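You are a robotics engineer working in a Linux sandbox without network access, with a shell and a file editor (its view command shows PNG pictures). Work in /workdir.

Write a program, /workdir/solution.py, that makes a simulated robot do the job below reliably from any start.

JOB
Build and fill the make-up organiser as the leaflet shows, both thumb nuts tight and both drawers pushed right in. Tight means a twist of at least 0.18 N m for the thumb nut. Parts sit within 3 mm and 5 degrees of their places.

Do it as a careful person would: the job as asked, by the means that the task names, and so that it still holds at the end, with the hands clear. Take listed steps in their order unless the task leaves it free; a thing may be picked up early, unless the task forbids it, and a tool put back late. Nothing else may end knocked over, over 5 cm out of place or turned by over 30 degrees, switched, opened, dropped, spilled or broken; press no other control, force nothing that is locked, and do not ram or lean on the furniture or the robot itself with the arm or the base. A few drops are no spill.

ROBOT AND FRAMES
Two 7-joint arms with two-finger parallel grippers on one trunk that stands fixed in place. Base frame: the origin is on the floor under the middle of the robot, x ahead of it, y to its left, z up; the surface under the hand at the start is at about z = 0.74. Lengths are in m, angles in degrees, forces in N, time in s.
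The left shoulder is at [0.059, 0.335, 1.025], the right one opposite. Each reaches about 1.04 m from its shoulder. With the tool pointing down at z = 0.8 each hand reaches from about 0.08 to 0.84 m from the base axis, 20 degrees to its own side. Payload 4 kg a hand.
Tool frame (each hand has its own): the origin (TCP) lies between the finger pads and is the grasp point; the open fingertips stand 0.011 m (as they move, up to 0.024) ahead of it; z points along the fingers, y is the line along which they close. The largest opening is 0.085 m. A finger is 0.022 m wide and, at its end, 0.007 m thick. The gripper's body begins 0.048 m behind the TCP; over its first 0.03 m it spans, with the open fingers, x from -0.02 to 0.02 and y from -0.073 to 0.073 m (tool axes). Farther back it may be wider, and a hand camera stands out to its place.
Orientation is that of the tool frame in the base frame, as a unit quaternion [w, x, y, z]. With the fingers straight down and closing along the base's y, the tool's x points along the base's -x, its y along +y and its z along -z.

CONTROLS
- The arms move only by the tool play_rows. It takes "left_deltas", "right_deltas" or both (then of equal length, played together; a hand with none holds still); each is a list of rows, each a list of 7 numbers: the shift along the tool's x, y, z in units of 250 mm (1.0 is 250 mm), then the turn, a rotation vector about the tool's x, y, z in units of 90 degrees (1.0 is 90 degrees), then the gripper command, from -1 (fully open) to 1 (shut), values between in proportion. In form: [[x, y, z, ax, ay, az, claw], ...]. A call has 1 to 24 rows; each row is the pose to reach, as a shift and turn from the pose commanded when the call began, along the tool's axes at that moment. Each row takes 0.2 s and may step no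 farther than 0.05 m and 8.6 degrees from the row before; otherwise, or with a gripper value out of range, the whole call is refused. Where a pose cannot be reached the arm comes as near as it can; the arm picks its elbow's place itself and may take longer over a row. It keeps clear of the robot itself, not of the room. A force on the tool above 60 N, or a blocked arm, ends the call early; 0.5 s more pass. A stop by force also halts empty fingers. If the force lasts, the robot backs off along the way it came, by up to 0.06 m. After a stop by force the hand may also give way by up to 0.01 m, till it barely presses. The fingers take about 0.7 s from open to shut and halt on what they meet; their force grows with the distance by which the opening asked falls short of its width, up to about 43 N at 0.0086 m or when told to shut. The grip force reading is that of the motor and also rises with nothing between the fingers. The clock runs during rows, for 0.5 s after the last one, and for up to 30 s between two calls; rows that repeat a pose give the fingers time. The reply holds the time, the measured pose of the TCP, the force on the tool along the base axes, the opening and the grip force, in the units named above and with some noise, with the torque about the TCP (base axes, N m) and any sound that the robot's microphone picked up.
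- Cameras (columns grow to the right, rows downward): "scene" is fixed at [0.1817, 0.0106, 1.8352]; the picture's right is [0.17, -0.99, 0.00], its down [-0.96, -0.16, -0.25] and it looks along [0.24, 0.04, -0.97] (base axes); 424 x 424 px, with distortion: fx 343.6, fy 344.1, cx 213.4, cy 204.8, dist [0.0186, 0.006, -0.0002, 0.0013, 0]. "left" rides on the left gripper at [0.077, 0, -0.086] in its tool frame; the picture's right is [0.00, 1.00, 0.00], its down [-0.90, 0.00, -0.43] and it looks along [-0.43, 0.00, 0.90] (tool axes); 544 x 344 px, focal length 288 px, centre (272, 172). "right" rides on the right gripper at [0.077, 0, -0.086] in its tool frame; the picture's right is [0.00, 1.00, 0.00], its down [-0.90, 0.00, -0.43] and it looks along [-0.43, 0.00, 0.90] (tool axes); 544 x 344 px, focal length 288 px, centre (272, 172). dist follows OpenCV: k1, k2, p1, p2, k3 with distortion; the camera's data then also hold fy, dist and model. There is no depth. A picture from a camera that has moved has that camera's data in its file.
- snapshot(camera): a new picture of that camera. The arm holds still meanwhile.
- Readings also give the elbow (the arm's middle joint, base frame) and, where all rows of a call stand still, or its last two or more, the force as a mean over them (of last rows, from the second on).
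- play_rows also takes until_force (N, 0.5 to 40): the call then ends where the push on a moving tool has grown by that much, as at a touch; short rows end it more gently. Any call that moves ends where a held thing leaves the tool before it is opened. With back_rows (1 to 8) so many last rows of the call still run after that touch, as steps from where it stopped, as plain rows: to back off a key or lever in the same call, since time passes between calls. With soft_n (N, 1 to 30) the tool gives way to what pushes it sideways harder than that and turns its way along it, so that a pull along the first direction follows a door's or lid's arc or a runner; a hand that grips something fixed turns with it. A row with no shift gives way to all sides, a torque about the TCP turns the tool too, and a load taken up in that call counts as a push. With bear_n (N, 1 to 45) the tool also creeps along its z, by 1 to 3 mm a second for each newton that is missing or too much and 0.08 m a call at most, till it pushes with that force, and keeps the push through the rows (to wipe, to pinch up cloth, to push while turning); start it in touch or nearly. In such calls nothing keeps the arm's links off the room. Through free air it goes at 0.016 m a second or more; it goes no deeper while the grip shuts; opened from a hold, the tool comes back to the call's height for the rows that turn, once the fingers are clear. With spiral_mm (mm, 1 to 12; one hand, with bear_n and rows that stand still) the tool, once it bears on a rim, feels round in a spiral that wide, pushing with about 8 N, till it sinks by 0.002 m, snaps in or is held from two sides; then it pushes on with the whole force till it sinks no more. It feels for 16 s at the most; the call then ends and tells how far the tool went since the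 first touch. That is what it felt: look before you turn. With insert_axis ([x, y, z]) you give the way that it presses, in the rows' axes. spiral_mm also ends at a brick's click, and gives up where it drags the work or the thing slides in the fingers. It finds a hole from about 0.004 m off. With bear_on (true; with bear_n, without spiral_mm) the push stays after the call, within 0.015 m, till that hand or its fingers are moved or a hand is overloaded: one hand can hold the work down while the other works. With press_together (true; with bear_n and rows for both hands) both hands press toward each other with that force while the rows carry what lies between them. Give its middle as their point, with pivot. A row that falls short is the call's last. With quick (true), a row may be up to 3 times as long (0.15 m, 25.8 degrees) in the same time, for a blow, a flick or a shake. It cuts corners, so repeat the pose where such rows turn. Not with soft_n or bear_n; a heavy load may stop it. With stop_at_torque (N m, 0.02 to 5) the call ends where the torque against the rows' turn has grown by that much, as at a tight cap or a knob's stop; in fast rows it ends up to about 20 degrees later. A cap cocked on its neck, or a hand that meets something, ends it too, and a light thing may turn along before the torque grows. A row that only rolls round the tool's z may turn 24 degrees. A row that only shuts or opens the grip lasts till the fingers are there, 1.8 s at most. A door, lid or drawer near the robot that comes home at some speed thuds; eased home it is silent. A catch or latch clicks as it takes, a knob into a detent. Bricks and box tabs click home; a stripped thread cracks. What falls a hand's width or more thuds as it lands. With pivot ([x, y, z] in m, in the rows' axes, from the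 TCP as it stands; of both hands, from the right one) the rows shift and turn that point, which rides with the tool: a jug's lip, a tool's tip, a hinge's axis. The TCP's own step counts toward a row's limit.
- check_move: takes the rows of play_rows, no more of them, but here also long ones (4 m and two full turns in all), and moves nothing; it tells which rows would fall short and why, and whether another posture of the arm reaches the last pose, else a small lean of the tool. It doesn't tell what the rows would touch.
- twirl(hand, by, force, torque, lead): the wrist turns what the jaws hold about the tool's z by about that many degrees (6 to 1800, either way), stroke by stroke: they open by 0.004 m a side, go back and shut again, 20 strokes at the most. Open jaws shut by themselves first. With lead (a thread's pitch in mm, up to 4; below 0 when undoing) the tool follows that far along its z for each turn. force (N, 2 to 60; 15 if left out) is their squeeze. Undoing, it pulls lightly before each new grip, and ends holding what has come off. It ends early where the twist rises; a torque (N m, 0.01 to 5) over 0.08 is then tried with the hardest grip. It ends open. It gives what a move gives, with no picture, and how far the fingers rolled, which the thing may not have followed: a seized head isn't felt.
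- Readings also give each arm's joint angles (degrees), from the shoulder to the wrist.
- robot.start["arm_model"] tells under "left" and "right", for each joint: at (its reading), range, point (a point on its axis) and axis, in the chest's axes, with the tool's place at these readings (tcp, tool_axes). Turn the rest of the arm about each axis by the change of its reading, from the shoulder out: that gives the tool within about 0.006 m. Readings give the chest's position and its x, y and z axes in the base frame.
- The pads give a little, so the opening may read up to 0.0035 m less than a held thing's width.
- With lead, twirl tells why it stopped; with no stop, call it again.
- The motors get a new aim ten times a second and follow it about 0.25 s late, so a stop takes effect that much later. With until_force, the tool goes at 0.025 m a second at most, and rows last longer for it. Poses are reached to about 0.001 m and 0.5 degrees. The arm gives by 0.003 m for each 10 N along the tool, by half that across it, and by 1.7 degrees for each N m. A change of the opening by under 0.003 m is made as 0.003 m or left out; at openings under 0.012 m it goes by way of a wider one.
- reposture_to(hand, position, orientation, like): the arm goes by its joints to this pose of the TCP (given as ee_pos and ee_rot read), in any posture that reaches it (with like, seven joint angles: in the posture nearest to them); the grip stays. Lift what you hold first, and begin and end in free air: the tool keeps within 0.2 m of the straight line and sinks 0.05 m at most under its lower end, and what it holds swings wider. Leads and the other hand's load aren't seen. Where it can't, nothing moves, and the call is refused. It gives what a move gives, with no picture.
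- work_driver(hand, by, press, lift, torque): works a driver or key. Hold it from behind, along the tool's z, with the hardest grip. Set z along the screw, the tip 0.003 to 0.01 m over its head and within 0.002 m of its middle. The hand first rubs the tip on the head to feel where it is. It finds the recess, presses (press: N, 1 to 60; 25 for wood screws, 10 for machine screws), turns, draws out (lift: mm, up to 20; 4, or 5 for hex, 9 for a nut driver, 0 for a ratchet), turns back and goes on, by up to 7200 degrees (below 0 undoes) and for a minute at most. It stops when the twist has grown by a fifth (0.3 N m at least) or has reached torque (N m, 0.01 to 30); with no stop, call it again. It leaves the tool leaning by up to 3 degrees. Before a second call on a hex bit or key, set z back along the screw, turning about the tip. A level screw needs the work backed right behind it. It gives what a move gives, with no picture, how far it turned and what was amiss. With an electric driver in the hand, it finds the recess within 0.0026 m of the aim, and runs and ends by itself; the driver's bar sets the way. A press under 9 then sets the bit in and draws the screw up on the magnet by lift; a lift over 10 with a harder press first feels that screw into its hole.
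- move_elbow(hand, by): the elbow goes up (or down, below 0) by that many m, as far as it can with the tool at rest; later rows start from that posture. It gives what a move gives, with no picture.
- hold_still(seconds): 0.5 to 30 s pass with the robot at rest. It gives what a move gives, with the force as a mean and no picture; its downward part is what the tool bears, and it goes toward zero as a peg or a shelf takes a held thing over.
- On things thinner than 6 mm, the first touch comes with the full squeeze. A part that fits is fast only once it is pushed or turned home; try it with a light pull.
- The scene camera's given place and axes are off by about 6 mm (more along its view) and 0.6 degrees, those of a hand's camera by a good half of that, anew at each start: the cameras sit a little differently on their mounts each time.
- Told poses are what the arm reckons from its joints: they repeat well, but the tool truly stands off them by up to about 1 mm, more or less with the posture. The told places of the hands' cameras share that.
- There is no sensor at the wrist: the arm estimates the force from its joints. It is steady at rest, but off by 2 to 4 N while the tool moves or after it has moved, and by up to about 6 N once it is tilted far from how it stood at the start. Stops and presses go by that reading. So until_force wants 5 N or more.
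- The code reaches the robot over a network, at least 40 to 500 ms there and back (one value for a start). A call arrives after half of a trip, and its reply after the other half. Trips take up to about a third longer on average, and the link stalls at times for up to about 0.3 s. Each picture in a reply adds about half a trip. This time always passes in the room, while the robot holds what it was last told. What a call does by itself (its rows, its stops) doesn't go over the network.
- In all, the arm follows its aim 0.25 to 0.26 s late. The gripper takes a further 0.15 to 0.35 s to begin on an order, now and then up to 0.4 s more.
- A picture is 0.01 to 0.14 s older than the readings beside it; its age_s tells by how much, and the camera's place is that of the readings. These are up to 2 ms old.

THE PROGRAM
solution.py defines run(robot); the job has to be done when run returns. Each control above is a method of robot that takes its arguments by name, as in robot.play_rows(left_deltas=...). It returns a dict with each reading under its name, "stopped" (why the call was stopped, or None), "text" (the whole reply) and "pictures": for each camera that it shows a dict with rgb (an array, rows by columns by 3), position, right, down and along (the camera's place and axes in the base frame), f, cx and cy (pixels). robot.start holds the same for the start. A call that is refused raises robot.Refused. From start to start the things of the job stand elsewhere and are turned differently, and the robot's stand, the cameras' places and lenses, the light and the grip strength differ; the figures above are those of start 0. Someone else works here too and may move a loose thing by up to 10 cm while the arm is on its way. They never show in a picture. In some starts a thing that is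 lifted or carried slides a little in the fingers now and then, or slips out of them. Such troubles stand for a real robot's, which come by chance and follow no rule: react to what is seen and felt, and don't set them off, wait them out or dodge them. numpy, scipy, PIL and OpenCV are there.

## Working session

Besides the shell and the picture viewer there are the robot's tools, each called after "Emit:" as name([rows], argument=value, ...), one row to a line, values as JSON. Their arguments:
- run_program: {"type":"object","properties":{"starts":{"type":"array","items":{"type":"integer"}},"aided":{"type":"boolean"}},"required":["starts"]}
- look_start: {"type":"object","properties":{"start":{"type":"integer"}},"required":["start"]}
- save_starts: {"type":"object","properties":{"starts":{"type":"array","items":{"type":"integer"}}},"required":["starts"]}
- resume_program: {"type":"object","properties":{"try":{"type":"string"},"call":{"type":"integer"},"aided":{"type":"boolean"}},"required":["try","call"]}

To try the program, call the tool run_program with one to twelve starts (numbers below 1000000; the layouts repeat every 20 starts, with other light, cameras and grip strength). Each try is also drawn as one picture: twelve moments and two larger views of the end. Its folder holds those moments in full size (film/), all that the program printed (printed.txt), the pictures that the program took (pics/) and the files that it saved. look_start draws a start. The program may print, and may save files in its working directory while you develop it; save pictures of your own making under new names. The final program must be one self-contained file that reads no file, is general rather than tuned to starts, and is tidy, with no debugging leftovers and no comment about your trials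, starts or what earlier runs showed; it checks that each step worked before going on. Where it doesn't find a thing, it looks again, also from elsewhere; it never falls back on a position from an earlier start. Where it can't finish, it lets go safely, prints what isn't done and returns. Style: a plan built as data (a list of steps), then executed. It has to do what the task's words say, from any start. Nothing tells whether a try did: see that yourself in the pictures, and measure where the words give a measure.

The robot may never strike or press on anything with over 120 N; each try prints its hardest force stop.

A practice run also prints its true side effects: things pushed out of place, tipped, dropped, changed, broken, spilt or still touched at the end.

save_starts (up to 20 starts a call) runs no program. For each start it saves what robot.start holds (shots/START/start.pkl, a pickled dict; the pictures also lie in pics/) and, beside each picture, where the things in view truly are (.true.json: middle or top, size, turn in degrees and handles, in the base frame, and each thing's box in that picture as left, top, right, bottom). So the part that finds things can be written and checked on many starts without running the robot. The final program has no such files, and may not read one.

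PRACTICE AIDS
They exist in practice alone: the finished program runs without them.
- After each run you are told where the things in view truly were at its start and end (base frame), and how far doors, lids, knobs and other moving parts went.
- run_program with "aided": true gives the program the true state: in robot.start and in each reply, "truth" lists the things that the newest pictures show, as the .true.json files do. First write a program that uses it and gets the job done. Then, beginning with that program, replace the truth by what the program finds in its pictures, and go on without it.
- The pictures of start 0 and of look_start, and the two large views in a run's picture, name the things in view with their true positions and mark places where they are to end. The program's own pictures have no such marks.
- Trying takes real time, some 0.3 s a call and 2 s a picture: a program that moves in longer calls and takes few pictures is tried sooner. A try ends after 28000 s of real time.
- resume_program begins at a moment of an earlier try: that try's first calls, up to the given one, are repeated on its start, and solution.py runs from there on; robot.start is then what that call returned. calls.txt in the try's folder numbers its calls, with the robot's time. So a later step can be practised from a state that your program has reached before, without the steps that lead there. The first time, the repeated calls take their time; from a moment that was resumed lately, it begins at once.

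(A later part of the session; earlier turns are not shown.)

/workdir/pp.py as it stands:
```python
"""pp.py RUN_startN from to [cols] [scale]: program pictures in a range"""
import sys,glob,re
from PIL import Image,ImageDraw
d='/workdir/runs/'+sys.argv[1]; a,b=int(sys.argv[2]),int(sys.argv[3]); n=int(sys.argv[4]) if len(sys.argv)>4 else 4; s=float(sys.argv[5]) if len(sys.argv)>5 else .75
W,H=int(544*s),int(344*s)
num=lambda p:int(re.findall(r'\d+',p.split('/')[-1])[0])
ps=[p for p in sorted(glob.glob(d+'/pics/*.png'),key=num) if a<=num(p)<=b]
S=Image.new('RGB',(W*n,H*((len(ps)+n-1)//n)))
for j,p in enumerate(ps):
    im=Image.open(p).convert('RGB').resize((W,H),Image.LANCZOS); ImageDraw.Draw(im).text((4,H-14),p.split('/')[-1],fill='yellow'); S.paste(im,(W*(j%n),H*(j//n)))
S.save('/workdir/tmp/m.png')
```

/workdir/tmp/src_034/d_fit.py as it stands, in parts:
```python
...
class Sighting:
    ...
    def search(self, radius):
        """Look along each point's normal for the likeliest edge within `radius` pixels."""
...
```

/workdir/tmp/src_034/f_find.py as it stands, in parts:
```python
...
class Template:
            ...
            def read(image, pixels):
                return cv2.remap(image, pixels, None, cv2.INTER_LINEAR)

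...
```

```bash
cd /workdir && awk '$1>=466 && $1<=500' runs/034_start50/calls.txt | awk '{printf "%s:%.1f:%s ",$1,$2-p,substr($4,1,4); p=$2}'; echo; echo; awk '$1>=500 && $1<=560' runs/034_start50/calls.txt | awk '{printf "%s:%.1f:%s ",$1,$2-p,substr($4,1,4); p=$2}'; echo; echo;  awk '$1>=700 && $1<=760' runs/034_start50/calls.txt | awk '{printf "%s:%.1f:%s ",$1,$2-p,substr($4,1,4); p=$2}'; ls runs/034_start50/film
```

```text
466:967.6:play 467:1.1:play 468:1.3:hold 469:0.3:snap 470:13.5:play 471:4.9:play 472:4.3:play 473:2.0:move 474:4.5:play 475:4.8:play 476:1.6:play 477:2.7:play 478:0.9:play 479:2.0:play 480:3.0:play 481:1.3:hold 482:0.3:snap 483:4.9:play 484:1.5:play 485:1.3:hold 486:0.3:snap 487:3.3:play 488:1.4:hold 489:0.2:snap 490:4.5:play 491:1.2:hold 492:0.3:snap 493:4.9:play 494:1.2:play 495:1.2:hold 496:0.3:snap 497:7.1:play 498:4.8:play 499:1.6:play 500:4.5:play 

500:1060.6:play 501:4.8:play 502:1.5:play 503:2.8:play 504:1.1:play 505:1.9:play 506:2.6:play 507:1.2:hold 508:0.3:snap 509:4.9:play 510:1.7:play 511:1.3:hold 512:0.2:snap 513:4.9:play 514:2.6:play 515:1.2:hold 516:0.3:snap 517:4.3:play 518:1.3:hold 519:0.3:snap 520:4.9:play 521:1.0:play 522:1.3:hold 523:0.2:snap 524:8.5:play 525:4.4:play 526:4.5:play 527:4.8:play 528:1.5:play 529:2.8:play 530:1.0:play 531:2.0:play 532:2.5:play 533:1.3:hold 534:0.3:snap 535:4.9:play 536:1.7:play 537:1.3:hold 538:0.4:snap 539:4.9:play 540:2.5:play 541:1.3:hold 542:0.2:snap 543:4.4:play 544:1.3:hold 545:0.2:snap 546:4.9:play 547:1.2:play 548:1.2:hold 549:0.3:snap 550:7.5:play 551:4.8:play 552:1.7:play 553:4.6:play 554:4.9:play 555:1.3:play 556:2.9:play 557:1.0:play 558:2.1:play 559:2.6:play 560:1.3:hold 

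700:1548.9:play 701:1.3:hold 702:0.2:snap 703:4.3:play 704:1.2:hold 705:0.3:snap 706:4.9:play 707:0.9:play 708:1.3:hold 709:0.2:snap 710:4.1:play 711:3.5:play 712:1.4:hold 713:0.2:snap 714:1.2:play 715:2.6:play 716:1.4:hold 717:0.2:snap 718:2.5:play 719:0.9:play 720:2.0:play 721:1.3:hold 722:0.2:snap 723:4.9:play 724:1.7:hold 725:2.0:play 726:2.0:play 727:1.6:play 728:1.2:hold 729:0.3:snap 730:4.9:play 731:1.7:play 732:1.3:hold 733:0.3:snap 734:5.0:play 735:1.7:play 736:1.3:hold 737:0.3:snap 738:8.8:play 739:1.2:hold 740:0.3:snap 741:4.5:play 742:1.7:move 743:1.3:hold 744:0.3:snap 745:3.9:play 746:3.4:play 747:1.2:hold 748:0.3:snap 749:1.3:play 750:2.6:play 751:1.2:hold 752:0.2:snap 753:2.2:play 754:0.9:play 755:1.6:play 756:1.8:hold 757:1.9:play 758:2.0:play 759:3.1:play 760:1.2:hold 00_0s.png
01_52s.png
02_104s.png
03_271s.png
04_419s.png
05_658s.png
06_906s.png
07_1120s.png
08_1386s.png
09_1936s.png
10_2447s.png
11_2939s.png
```

```bash
cd /workdir && python pp.py 034_start105 60 400 8 0.36
```

```text
(no output)
```

View /workdir/tmp/m.png

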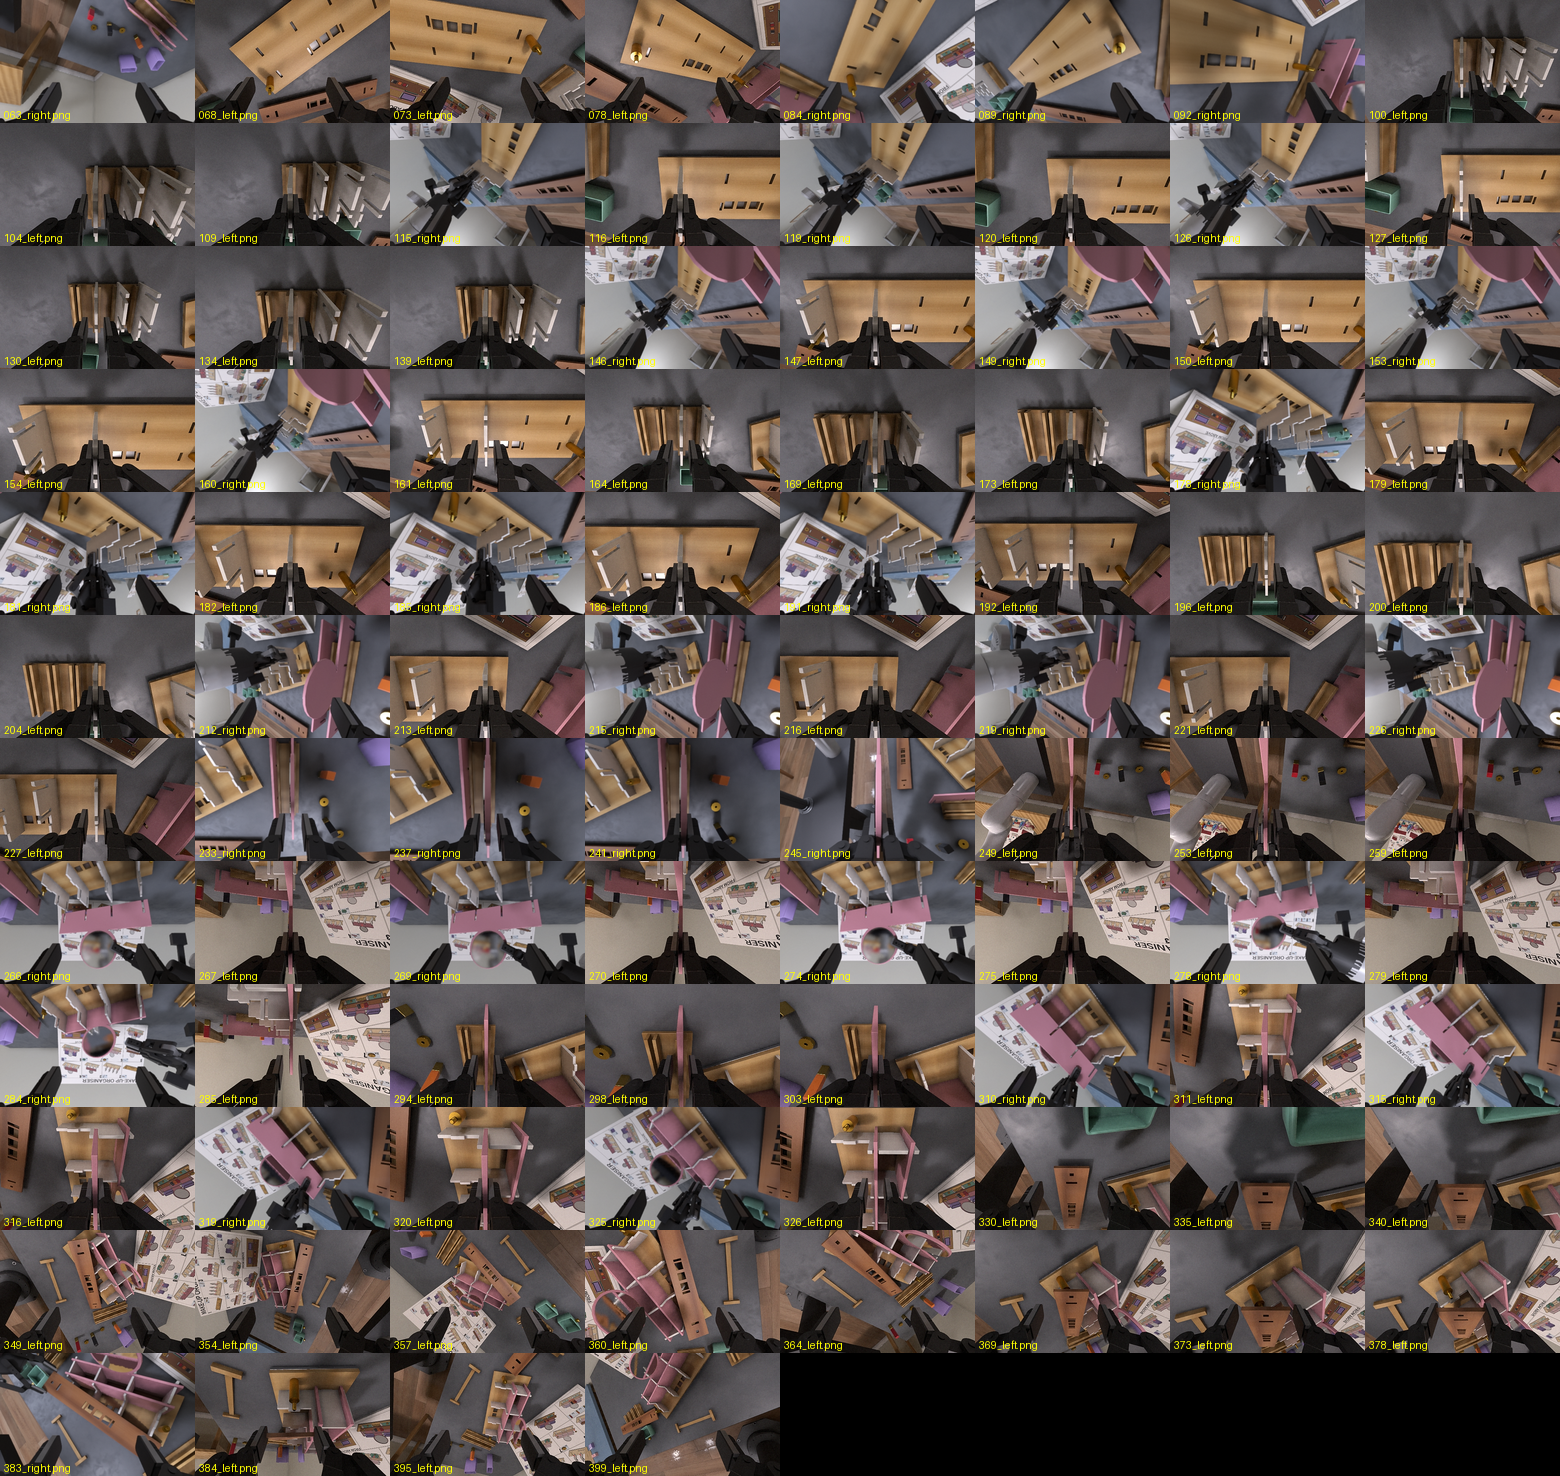

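```bash
cd /workdir && python pp.py 034_start105 395 800 8 0.36;  awk '$1>=305 && $1<=385' runs/034_start105/calls.txt | awk '{printf "%s:%.1f:%s ",$1,$2-p,substr($4,1,4); p=$2}'
```

```text
305:602.7:play 306:2.2:play 307:1.2:hold 308:0.3:snap 309:4.9:play 310:1.5:play 311:1.2:hold 312:0.2:snap 313:2.9:play 314:1.2:hold 315:0.3:snap 316:8.3:play 317:1.2:hold 318:0.3:snap 319:4.9:play 320:1.3:play 321:1.2:hold 322:0.2:snap 323:4.8:play 324:2.0:play 325:1.2:hold 326:0.2:snap 327:1.5:play 328:2.5:play 329:1.2:hold 330:0.3:snap 331:2.3:play 332:0.9:play 333:1.9:play 334:1.2:hold 335:0.3:snap 336:3.4:play 337:5.7:play 338:1.6:play 339:1.3:hold 340:0.2:snap 341:0.3:snap 342:7.6:hold 343:6.0:play 344:1.6:play 345:3.8:play 346:1.7:hold 347:2.2:play 348:1.9:play 349:2.0:play 350:1.3:hold 351:0.2:snap 352:4.9:play 353:1.5:play 354:1.2:hold 355:0.3:snap 356:2.8:play 357:1.3:hold 358:0.2:snap 359:17.3:play 360:1.2:hold 361:0.2:snap 362:4.9:play 363:1.1:play 364:1.8:move 365:1.2:hold 366:0.2:snap 367:3.8:play 368:3.2:play 369:1.2:hold 370:0.2:snap 371:1.0:play 372:2.6:play 373:1.2:hold 374:0.2:snap 375:1.7:play 376:1.3:play 377:2.4:play 378:1.2:play 379:2.8:play 380:1.2:hold 381:0.3:snap 382:4.8:play 383:1.3:play 384:1.2:hold 385:0.2:snap 
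```

View /workdir/tmp/m.png

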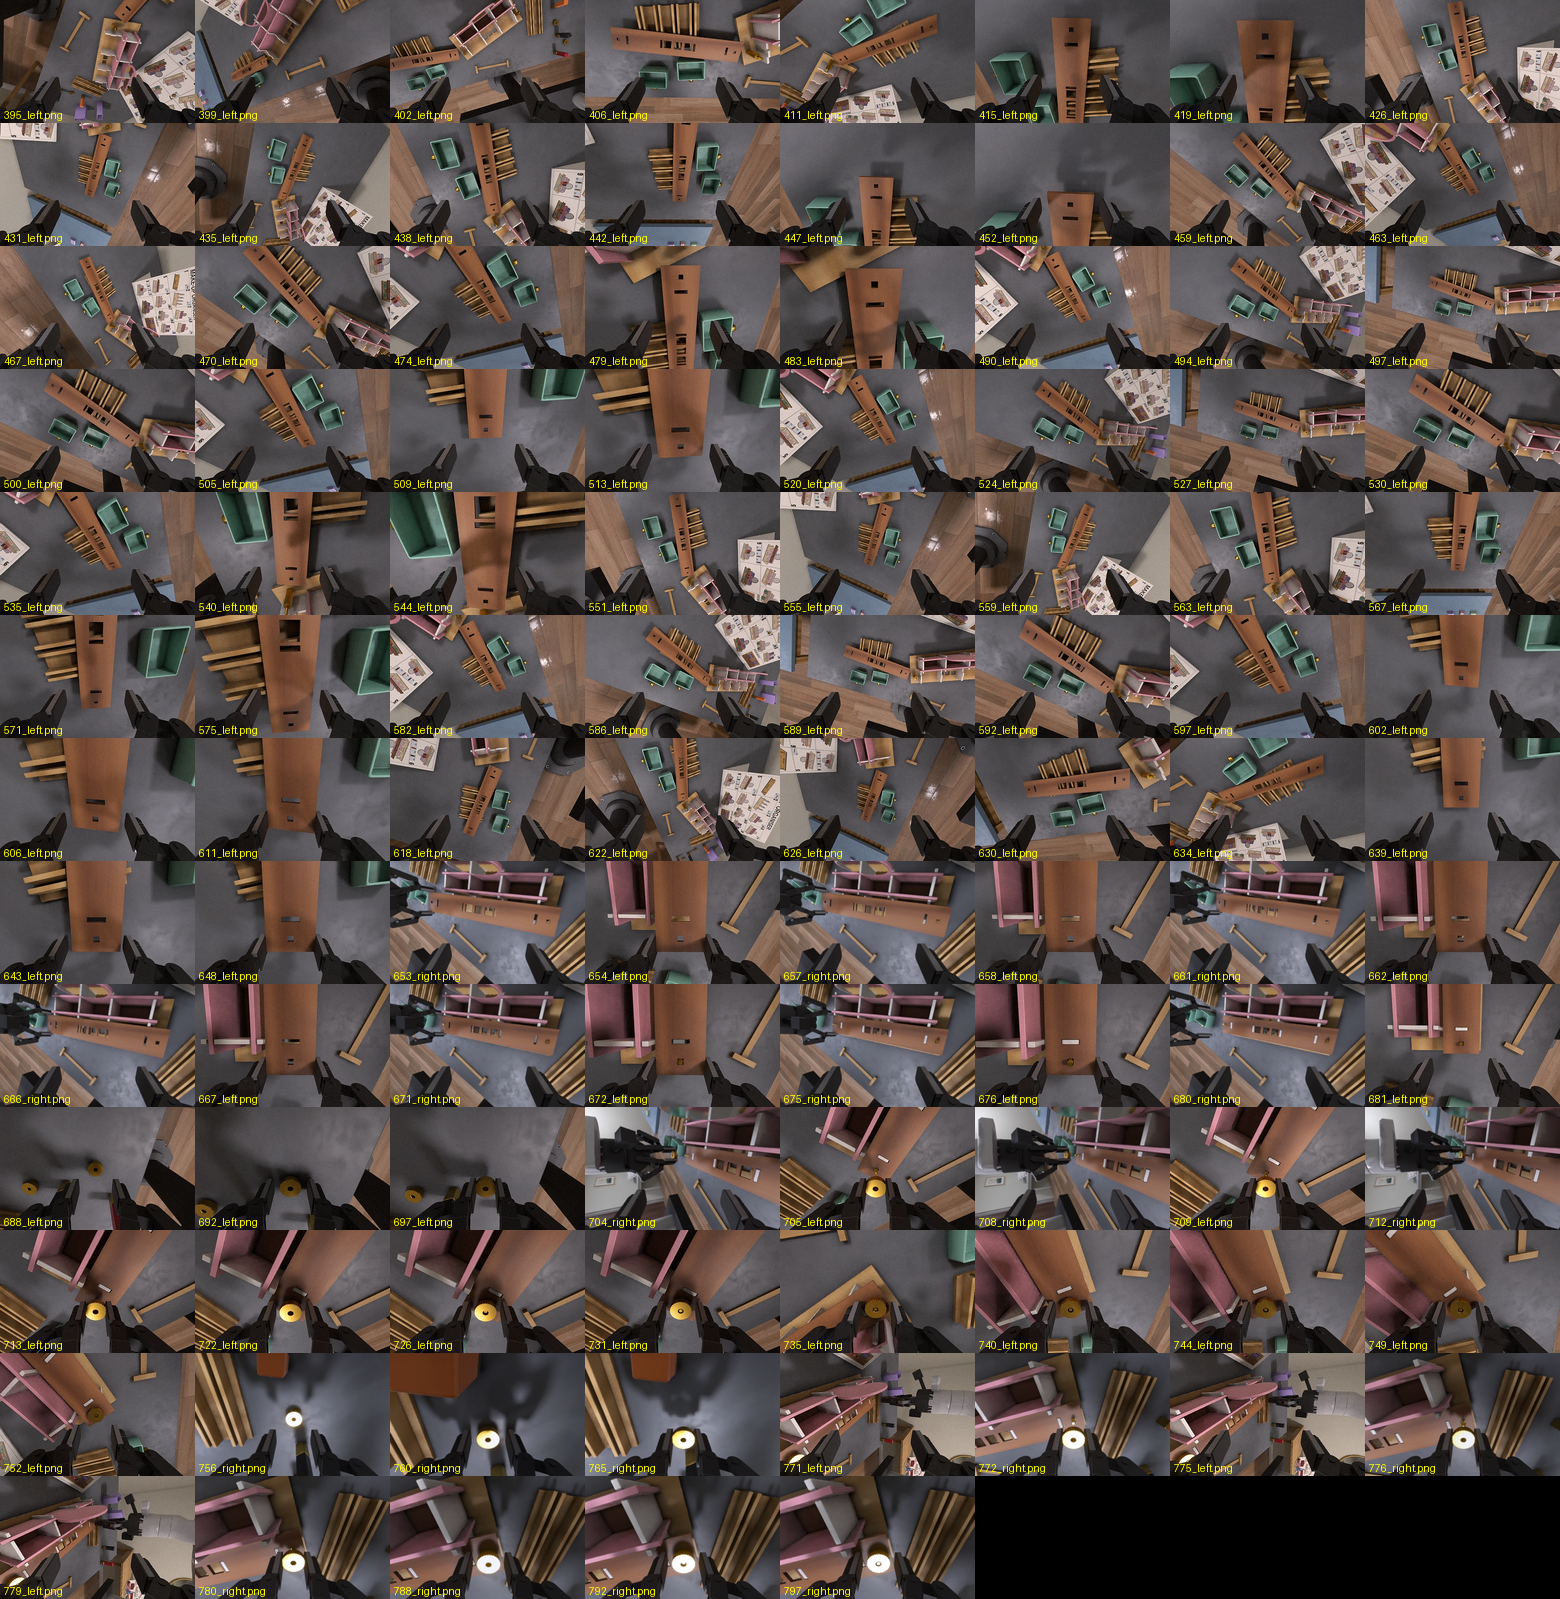

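```bash
cd /workdir && cat > t106.py <<'EOF'
import glob,re
for d in sorted(glob.glob('/workdir/runs/0[12][0-9]_*')+glob.glob('/workdir/runs/03[01]_*')):
    try: L=open(d+'/log.txt').read().split('\n')
    except: continue
    if not any('found base' in l for l in L): continue
    out=[]
    for i,l in enumerate(L):
        m=re.search(r'grasp (\w+) deck err.*gap ([\d.e-]+) (\d+) \[(.*)\]',l)
        if m:
            v=[float(x) for x in m.group(4).split()]
            out.append(f'G{m.group(1)[0]} x{v[0]:.0f} z{v[2]:.0f} r({v[3]:.0f},{v[4]:.0f},{v[5]:.0f}) gap{float(m.group(2))*1000:.1f}')
        m=re.search(r'measure deck (\d) ([\d.]+) held \[(.*)\] ([\d.e-]+)',l)
        if m:
            v=[float(x) for x in m.group(3).split()]; out.append(f'{v[4]:.1f}')
        if '!! trouble' in l and out and ('deck' in l or 'left the' in l): out.append('T:'+l.split('trouble')[1][1:45])
        if 'let go deck' in l: break
    if out: print(d[14:],' '.join(out)[:260])
EOF
python t106.py
```

```text
019_start1 Gl x163 z17 r(-0,-170,-0) gap57.1 0.4 -0.3 -0.3 -0.3 -0.4 -0.3 -0.3
019_start6 Gl x163 z17 r(-0,-170,-0) gap56.8 0.1 -0.2 -0.3 -0.4 -0.4 -0.2 -0.4 -0.6
020_start12 Gl x163 z17 r(179,0,-16) gap56.7 0.3 1.0 1.0 1.1 1.1 0.8 1.1 1.0
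020_start15 Gr x-163 z17 r(0,170,0) gap56.8 0.0 0.3 0.3 0.5 0.5 -0.1 -0.3 -1.3
020_start17 Gl x-163 z17 r(0,170,0) gap56.7 0.2 0.5 -10.8 -15.6 -15.7 -17.5 -18.9 -20.8 -21.9 T:the deck doesn't go over the far stud -21.0 Gr x163 z17 r(-0,-170,-0) gap56.7 -0.4 0.2 0.1 -0.0 -0.1 0.2 0.4 0.8
020_start2 Gl x-163 z17 r(0,170,0) gap56.8 0.4 0.2 0.5 0.6 0.5 0.3 0.5 0.3
020_start6 Gl x163 z17 r(179,0,-16) gap56.8 -0.2 0.4 0.5 0.4 0.5 0.3 0.7 0.4
020_start7 Gr x163 z17 r(-0,-170,-0) gap56.7 0.5 0.2 0.0 0.3 0.3 0.8 0.7 1.0
021_start13 Gl x-165 z16 r(0,160,0) gap56.7 0.4 -0.1 -0.1 -0.1 -0.0 -0.7 -0.9 -1.8
021_start14 Gl x-165 z16 r(0,160,0) gap56.8 0.1 0.2 0.3 0.4 0.5 0.2 0.4 0.2
021_start2 Gl x165 z16 r(177,0,-31) gap56.8 0.3 0.8 0.8 0.8 0.8 0.7 0.0
021_start3 Gl x165 z16 r(177,0,-31) gap57.2 0.4 0.3 0.3 0.4 0.3 0.3 -0.0
021_start4 Gl x165 z16 r(177,0,-31) gap56.8 0.1 0.1 0.1 0.2 0.3 0.1 0.3
021_start9 Gl x-165 z16 r(0,160,0) gap57.0 0.3 0.6 0.6 0.6 0.7 0.3 -0.6 -0.8 -0.8
022_start20 Gl x-165 z16 r(0,160,0) gap56.8 0.3 0.8 0.9 0.8 0.8 0.7 0.5
022_start21 Gl x165 z16 r(177,0,-31) gap56.8 0.3 0.3 0.3 0.4 0.4 0.5 -0.3
022_start27 Gr x165 z16 r(177,0,-31) gap57.0 0.1 0.1 0.1 0.2 0.2 0.2 0.1 -0.8
022_start34 Gl x165 z16 r(177,0,-31) gap57.3 0.2 0.0 0.1 0.1 0.1 0.1 -0.1
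022_start36 Gl x165 z16 r(177,0,-31) gap57.2 0.0 -0.1 0.2 0.3 0.5 0.5 0.6
022_start38 Gl x-165 z16 r(0,160,0) gap56.8 -0.1 0.1 0.2 0.2 0.3 -0.1 0.1 -0.2
023_start22 Gl x165 z16 r(177,0,-31) gap56.8 0.1 0.1 0.2 0.1 0.2 0.1 0.1 -0.6
023_start23 Gl x-165 z16 r(0,160,0) gap56.9 T:the deck has left the fingers Gl x-165 z16 r(0,160,0) gap56.9 0.3 -0.1 -0.0 0.1 0.1 -0.1 0.3 0.2
023_start24 Gl x-165 z16 r(0,160,0) gap57.1 -0.1 -0.1 -0.0 -0.0 -0.0 -0.1 -0.0
023_start26 Gl x-165 z16 r(0,160,0) gap56.9 0.2 0.0 0.1 0.1 0.1 -0.0 -0.8
023_start28 Gl x-165 z16 r(0,160,0) gap56.8 0.0 0.1 0.2 0.3 0.3 0.4 0.3
023_start29 Gl x165 z16 r(177,0,-31) gap56.8 0.0 0.1 0.1 0.1 0.1 -0.0 0.1
023_start30 Gl x165 z16 r(177,0,-31) gap56.8 0.2 -0.0 0.1 0.2 0.2 0.1 -0.2
023_start31 Gl x-165 z16 r(0,160,0) gap56.9 0.3 1.1 1.1 1.1 1.1 1.3 1.0
023_start35 Gr x-165 z16 r(0,160,0) gap56.7 0.0 0.1 0.1 0.3 0.3 -0.1 -0.1
023_start45 Gl x-165 z16 r(0,160,0) gap56.7 0.2 0.2 0.3 0.4 0.5 0.5 0.2
023_start59 Gl x165 z16 r(177,0,-31) gap56.9 -0.4 0.8 0.9 0.9 0.9 1.0 0.7
024_start0 Gl x165 z16 r(177,0,-31) gap56.8 0.2 0.5 0.3 0.3 0.3 -0.2 0.2 0.3
024_start1 Gl x165 z16 r(177,0,-31) gap56.8 -0.2 -0.0 0.0 0.0 0.1 0.1 0.1
024_start11 Gl x-165 z16 r(0,160,0) gap57.2 0.5 2.5 2.8 2.8 2.7 3.5 3.1
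024_start2 Gl x165 z16 r(177,0,-31) gap56.8 -0.1 T:the deck isn't where it was T:there is no way to bring a deck to its place T:there is no way to bring a deck to its place T:there is no way to bring a deck to its place T:there is no way to bring a deck to its place T:th
024_start3 Gl x165 z16 r(177,0,-31) gap56.9 0.3 0.1 0.2 0.2 0.2 0.2 0.1
024_start4 Gl x-165 z16 r(0,160,0) gap56.8 0.0 0.0 -0.0 0.1 0.0 0.2 0.1
024_start5 Gl x-165 z16 r(0,160,0) gap56.7 -0.1 T:the deck isn't where it was T:there is no way to bring a deck to its place T:there is no way to bring a deck to its place T:there is no way to bring a deck to its place T:there is no way to bring a deck to its place T:the
024_start6 Gl x165 z16 r(177,0,-31) gap56.8 0.2 0.8 0.8 0.9 1.0 0.7 0.7 1.2
024_start7 Gr x165 z16 r(177,0,-31) gap56.7 0.2 -0.1 -0.1 -0.1 0.0 -0.4 -0.3 -0.5
024_start8 Gl x-165 z16 r(0,160,0) gap57.3 0.0 0.7 0.7 0.8 0.9 1.4 1.4
024_start9 Gl x-165 z16 r(0,160,0) gap57.0 0.2 0.1 0.2 0.2 0.2 0.1 0.1 -0.0
026_start60 Gl x-165 z16 r(0,160,0) gap56.8 0.1 0.1 0.2 0.2 0.2 -0.2 -0.4 -0.3
026_start61 Gl x-165 z16 r(0,160,0) gap56.7 0.1 -0.1 -0.0 -0.0 0.0 -0.1 0.1 -0.0
026_start62 Gl x165 z16 r(177,0,-31) gap57.0 0.0 0.1 0.0 -0.0 0.1 -0.5 -0.4 -1.0
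026_start63 Gl x-165 z16 r(0,160,0) gap56.9 -0.1 0.1 0.1 0.1 0.1 -0.1 -0.3
026_start64 Gl x-165 z16 r(0,160,0) gap56.8 -0.1 0.1 0.1 0.1 0.1 0.1 -0.1
026_start65 Gl x165 z16 r(177,0,-31) gap56.7 0.0 4.1 3.9 4.0 4.0 3.6 4.1 4.7
026_start66 Gl x-165 z16 r(0,160,0) gap57.2 -0.1 -0.1 0.0 -0.0 0.0 0.3 0.1
026_start67 Gr x165 z16 r(177,0,-31) gap56.8 0.3 0.1 0.1 0.1 0.1 -0.3 -0.2 -0.3
026_start68 Gl x165 z16 r(177,0,-31) gap56.9 0.2 0.3 0.4 0.3 0.4 0.4 0.5
026_start69 Gl x-165 z16 r(0,160,0) gap56.8 0.4 0.1 0.1 0.2 0.4 0.5 -1.0
026_start70 Gl x165 z16 r(177,0,-31) gap56.7 0.3 0.2 0.2 0.4 0.4 0.3 0.2
026_start71 Gl x-165 z16 r(0,160,0) gap57.2 -0.0 1.8 1.9 2.1 2.1 4.5 5.0
028_start0 Gl x-165 z16 r(0,160,0) gap56.8 0.3 Gl x165 z16 r(177,0,-31) gap56.8 0.4 0.3 0.2 0.2 0.3 -0.0 -0.3
028_start12 Gl x165 z16 r(177,0,-31) gap56.7 0.2 T:there is no way to bring a deck to its place T:there is no way to bring a deck to its place T:there is no way to bring a deck to its place T:there is no way to bring a deck to its place T:there is no way to bring a deck t
028_start13 Gl x165 z16 r(177,0,-31) gap56.7 0.3 0.1 0.1 0.4 0.4 0.1 -3.0
028_start14 Gl x-165 z16 r(0,160,0) gap56.8 0.2 0.1 0.2 0.3 0.3 1.5 0.9
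028_start15 Gr x-165 z16 r(0,160,0) gap56.8 0.4 7.1 11.6 14.0 15.8 18.2 18.2
028_start16 Gl x-165 z16 r(0,160,0) gap57.1 -0.1 -0.1 -0.0 -0.0 0.1 -0.3 -0.7 -0.0 -0.2
028_start17 Gl x-165 z16 r(0,160,0) gap56.7 0.4 Gl x-155 z14 r(0,178,-23) gap35.7 T:the fingers didn't close on the deck Gl x-100 z16 r(0,179,-14) gap56.7 -0.2 T:the left arm was stopped: stopped in row 5 ( Gl x-155 z12 r(162,0,0) gap42.3 T:the fingers didn't close on the
028_start18 Gl x-165 z16 r(0,160,0) gap56.7 -0.2 -0.0 0.0 0.1 0.2 0.1 0.1
028_start19 Gl x-165 z16 r(0,160,0) gap56.8 -0.0 Gr x-155 z16 r(-168,-0,-0) gap22.7 T:the fingers didn't close on the deck Gr x-161 z22 r(180,0,0) gap56.8 0.1 -0.2 Gl x165 z16 r(177,0,-31) gap56.8 0.0 -0.0 0.0 0.0 0.0 -0.6 -0.5 -0.4
028_start3 Gl x165 z16 r(177,0,-31) gap57.2 0.3 0.2 0.2 0.2 0.2 0.5 0.4
030_start0 Gl x165 z16 r(177,0,-31) gap56.8 -0.1 -0.0 -0.1 -0.1 -0.0 -0.2 -0.4
030_start1 Gl x-165 z16 r(0,160,0) gap56.8 0.3 0.3 0.3 0.3 0.3 -0.0 -0.4
030_start11 Gl x-165 z16 r(0,160,0) gap56.8 -0.1 Gl x-155 z21 r(180,-0,0) gap56.8 -0.1 -0.3 -0.4 -0.3 -0.2 -0.1 -0.0
030_start13 Gl x-165 z16 r(0,160,0) gap56.7 0.2 0.3 0.2 0.4 0.5 0.6 0.7
030_start16 Gl x165 z16 r(177,0,-31) gap56.8 0.2 0.1 0.2 0.2 0.3 0.1 -0.1
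030_start18 Gl x165 z16 r(177,0,-31) gap56.7 0.3 0.2 0.3 0.3 0.4 0.2 0.1
030_start19 Gl x-165 z16 r(0,160,0) gap56.8 0.1 -0.0 -0.0 0.0 0.0 0.0 0.2
030_start3 Gl x165 z16 r(177,0,-31) gap56.9 0.1 0.2 0.3 0.2 0.2 0.2 0.1
030_start4 Gl x-165 z16 r(0,160,0) gap56.8 0.1 Gl x165 z16 r(177,0,-31) gap56.8 -0.0 0.1 0.1 0.1 0.1 0.3 0.4
030_start5 Gl x165 z16 r(177,0,-31) gap56.7 0.1 0.2 0.3 0.3 0.3 -0.0 -0.1
030_start7 Gr x165 z16 r(177,0,-31) gap56.7 0.0 -0.1 -0.1 -0.0 0.0 -0.2 -0.2
030_start9 Gl x-165 z16 r(0,160,0) gap57.0 0.1 0.3 4.6 4.8 4.8 3.7 4.5 4.5
031_start72 Gl x-165 z16 r(0,160,0) gap56.8 0.2 0.3 0.4 0.5 0.5 0.6 0.6
031_start73 Gl x-165 z16 r(0,160,0) gap56.8 0.1 0.3 0.3 0.3 0.3 0.6 1.0
031_start74 Gl x-165 z16 r(0,160,0) gap56.8 0.4 0.2 0.3 0.5 0.5 0.3 0.1
031_start75 Gr x-165 z16 r(0,160,0) gap56.9 -0.2 0.1 0.1 0.2 0.2 0.1 -0.1
031_start76 Gl x-165 z16 r(0,160,0) gap56.8 -0.3 6.5 11.4 13.7 15.6 18.2 17.5
031_start77 Gl x165 z16 r(177,0,-31) gap56.8 -0.1 0.0 0.0 0.0 0.2 0.4 0.1
031_start78 Gl x-165 z16 r(0,160,0) gap56.8 -0.1 -0.2 -0.2 -0.1 -0.1 -0.5 -0.2 -0.0
031_start79 Gl x165 z16 r(177,0,-31) gap56.9 0.0 0.1 0.1 0.2 0.6 0.2 -3.1
031_start80 Gl x165 z16 r(177,0,-31) gap56.8 0.3 0.4 0.4 0.3 0.3 0.3 0.4
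031_start81 Gl x165 z16 r(177,0,-31) gap56.8 0.1 0.2 0.2 0.3 0.3 -0.1 -0.1 -0.3
031_start82 Gl x-165 z16 r(0,160,0) gap56.9 -0.1 0.0 -0.0 0.2 0.2 -0.3 -0.3 -0.7
031_start83 Gl x-165 z16 r(0,160,0) gap56.7 -0.0 0.1 0.1 0.1 0.2 -0.2 -0.3
```

```bash
cd /workdir && cat mk.py; cat tr.sh lg.sh; python mk.py && wc -l solution.py
```

```text
"""mk.py [experiment.py] [resume=TRY:CALL]  -> solution.py (dev build); mk.py final -> final build"""
import sys,glob,pickle,base64,zlib,re
src=''.join(open(f).read() for f in sorted(glob.glob('/workdir/src/*.py')))
args=sys.argv[1:]
if args==['final']:
    out='\n'.join(l for l in src.split('\n') if not l.rstrip().endswith('#dbg'))
    out=re.sub(r'\n{3,}(?=    )','\n\n',out)
else:
    out=src+open('/workdir/exp_lib.py').read()
    state=[]
    for a in args:
        if a.startswith('resume='):
            run,call=a[7:].split(':'); S=pickle.load(open(sorted(glob.glob(f'/workdir/runs/{run}*'),key=len)[0]+'/states.pkl','rb'))
            state.append(S[int(call)]); state[-1]['call']=int(call); print('resume at',state[-1]['tag'])
    out+='STATE = %r\n'%(base64.b64encode(zlib.compress(pickle.dumps(state))).decode())
    out+=open('/workdir/exp_main.py').read()
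    for a in args:
        if a.endswith('.py'): out+=open(a).read()
open('/workdir/solution.py','w').write(out); compile(out,'solution.py','exec')
#!/bin/bash
for d in runs/$1_*; do echo "$(basename $d): $(grep -aE '!!' $d/log.txt | sed -e 's/^[0-9]*| //' -e 's/!! //' -e 's/trouble //' -e 's/\[.*//' -e 's/arm was stopped: stopped in row [0-9]* ([a-z]* hand)//' | grep -v 'on purpose' | cut -c1-50 | uniq -c | sed -e 's/^ *1 //' -e 's/^ *//' | tr '\n' '|' | cut -c1-${W:-420})"; done
#!/bin/bash
# lg.sh RUN [from-pattern]
if [ -d runs/$1 ]; then d=runs/$1; else d=$(ls -d runs/$1* | head -1); fi
cat $d/log.txt | sed -n "/${2:-.}/,\$p" | grep -v 'note play_rows .*force on the tool changed' | grep -v 'note move_elbow' | sed -e 's/  */ /g' -e 's/\[ /[/g' | cut -c1-${W:-230} | head -${N:-60}
2960 solution.py
```

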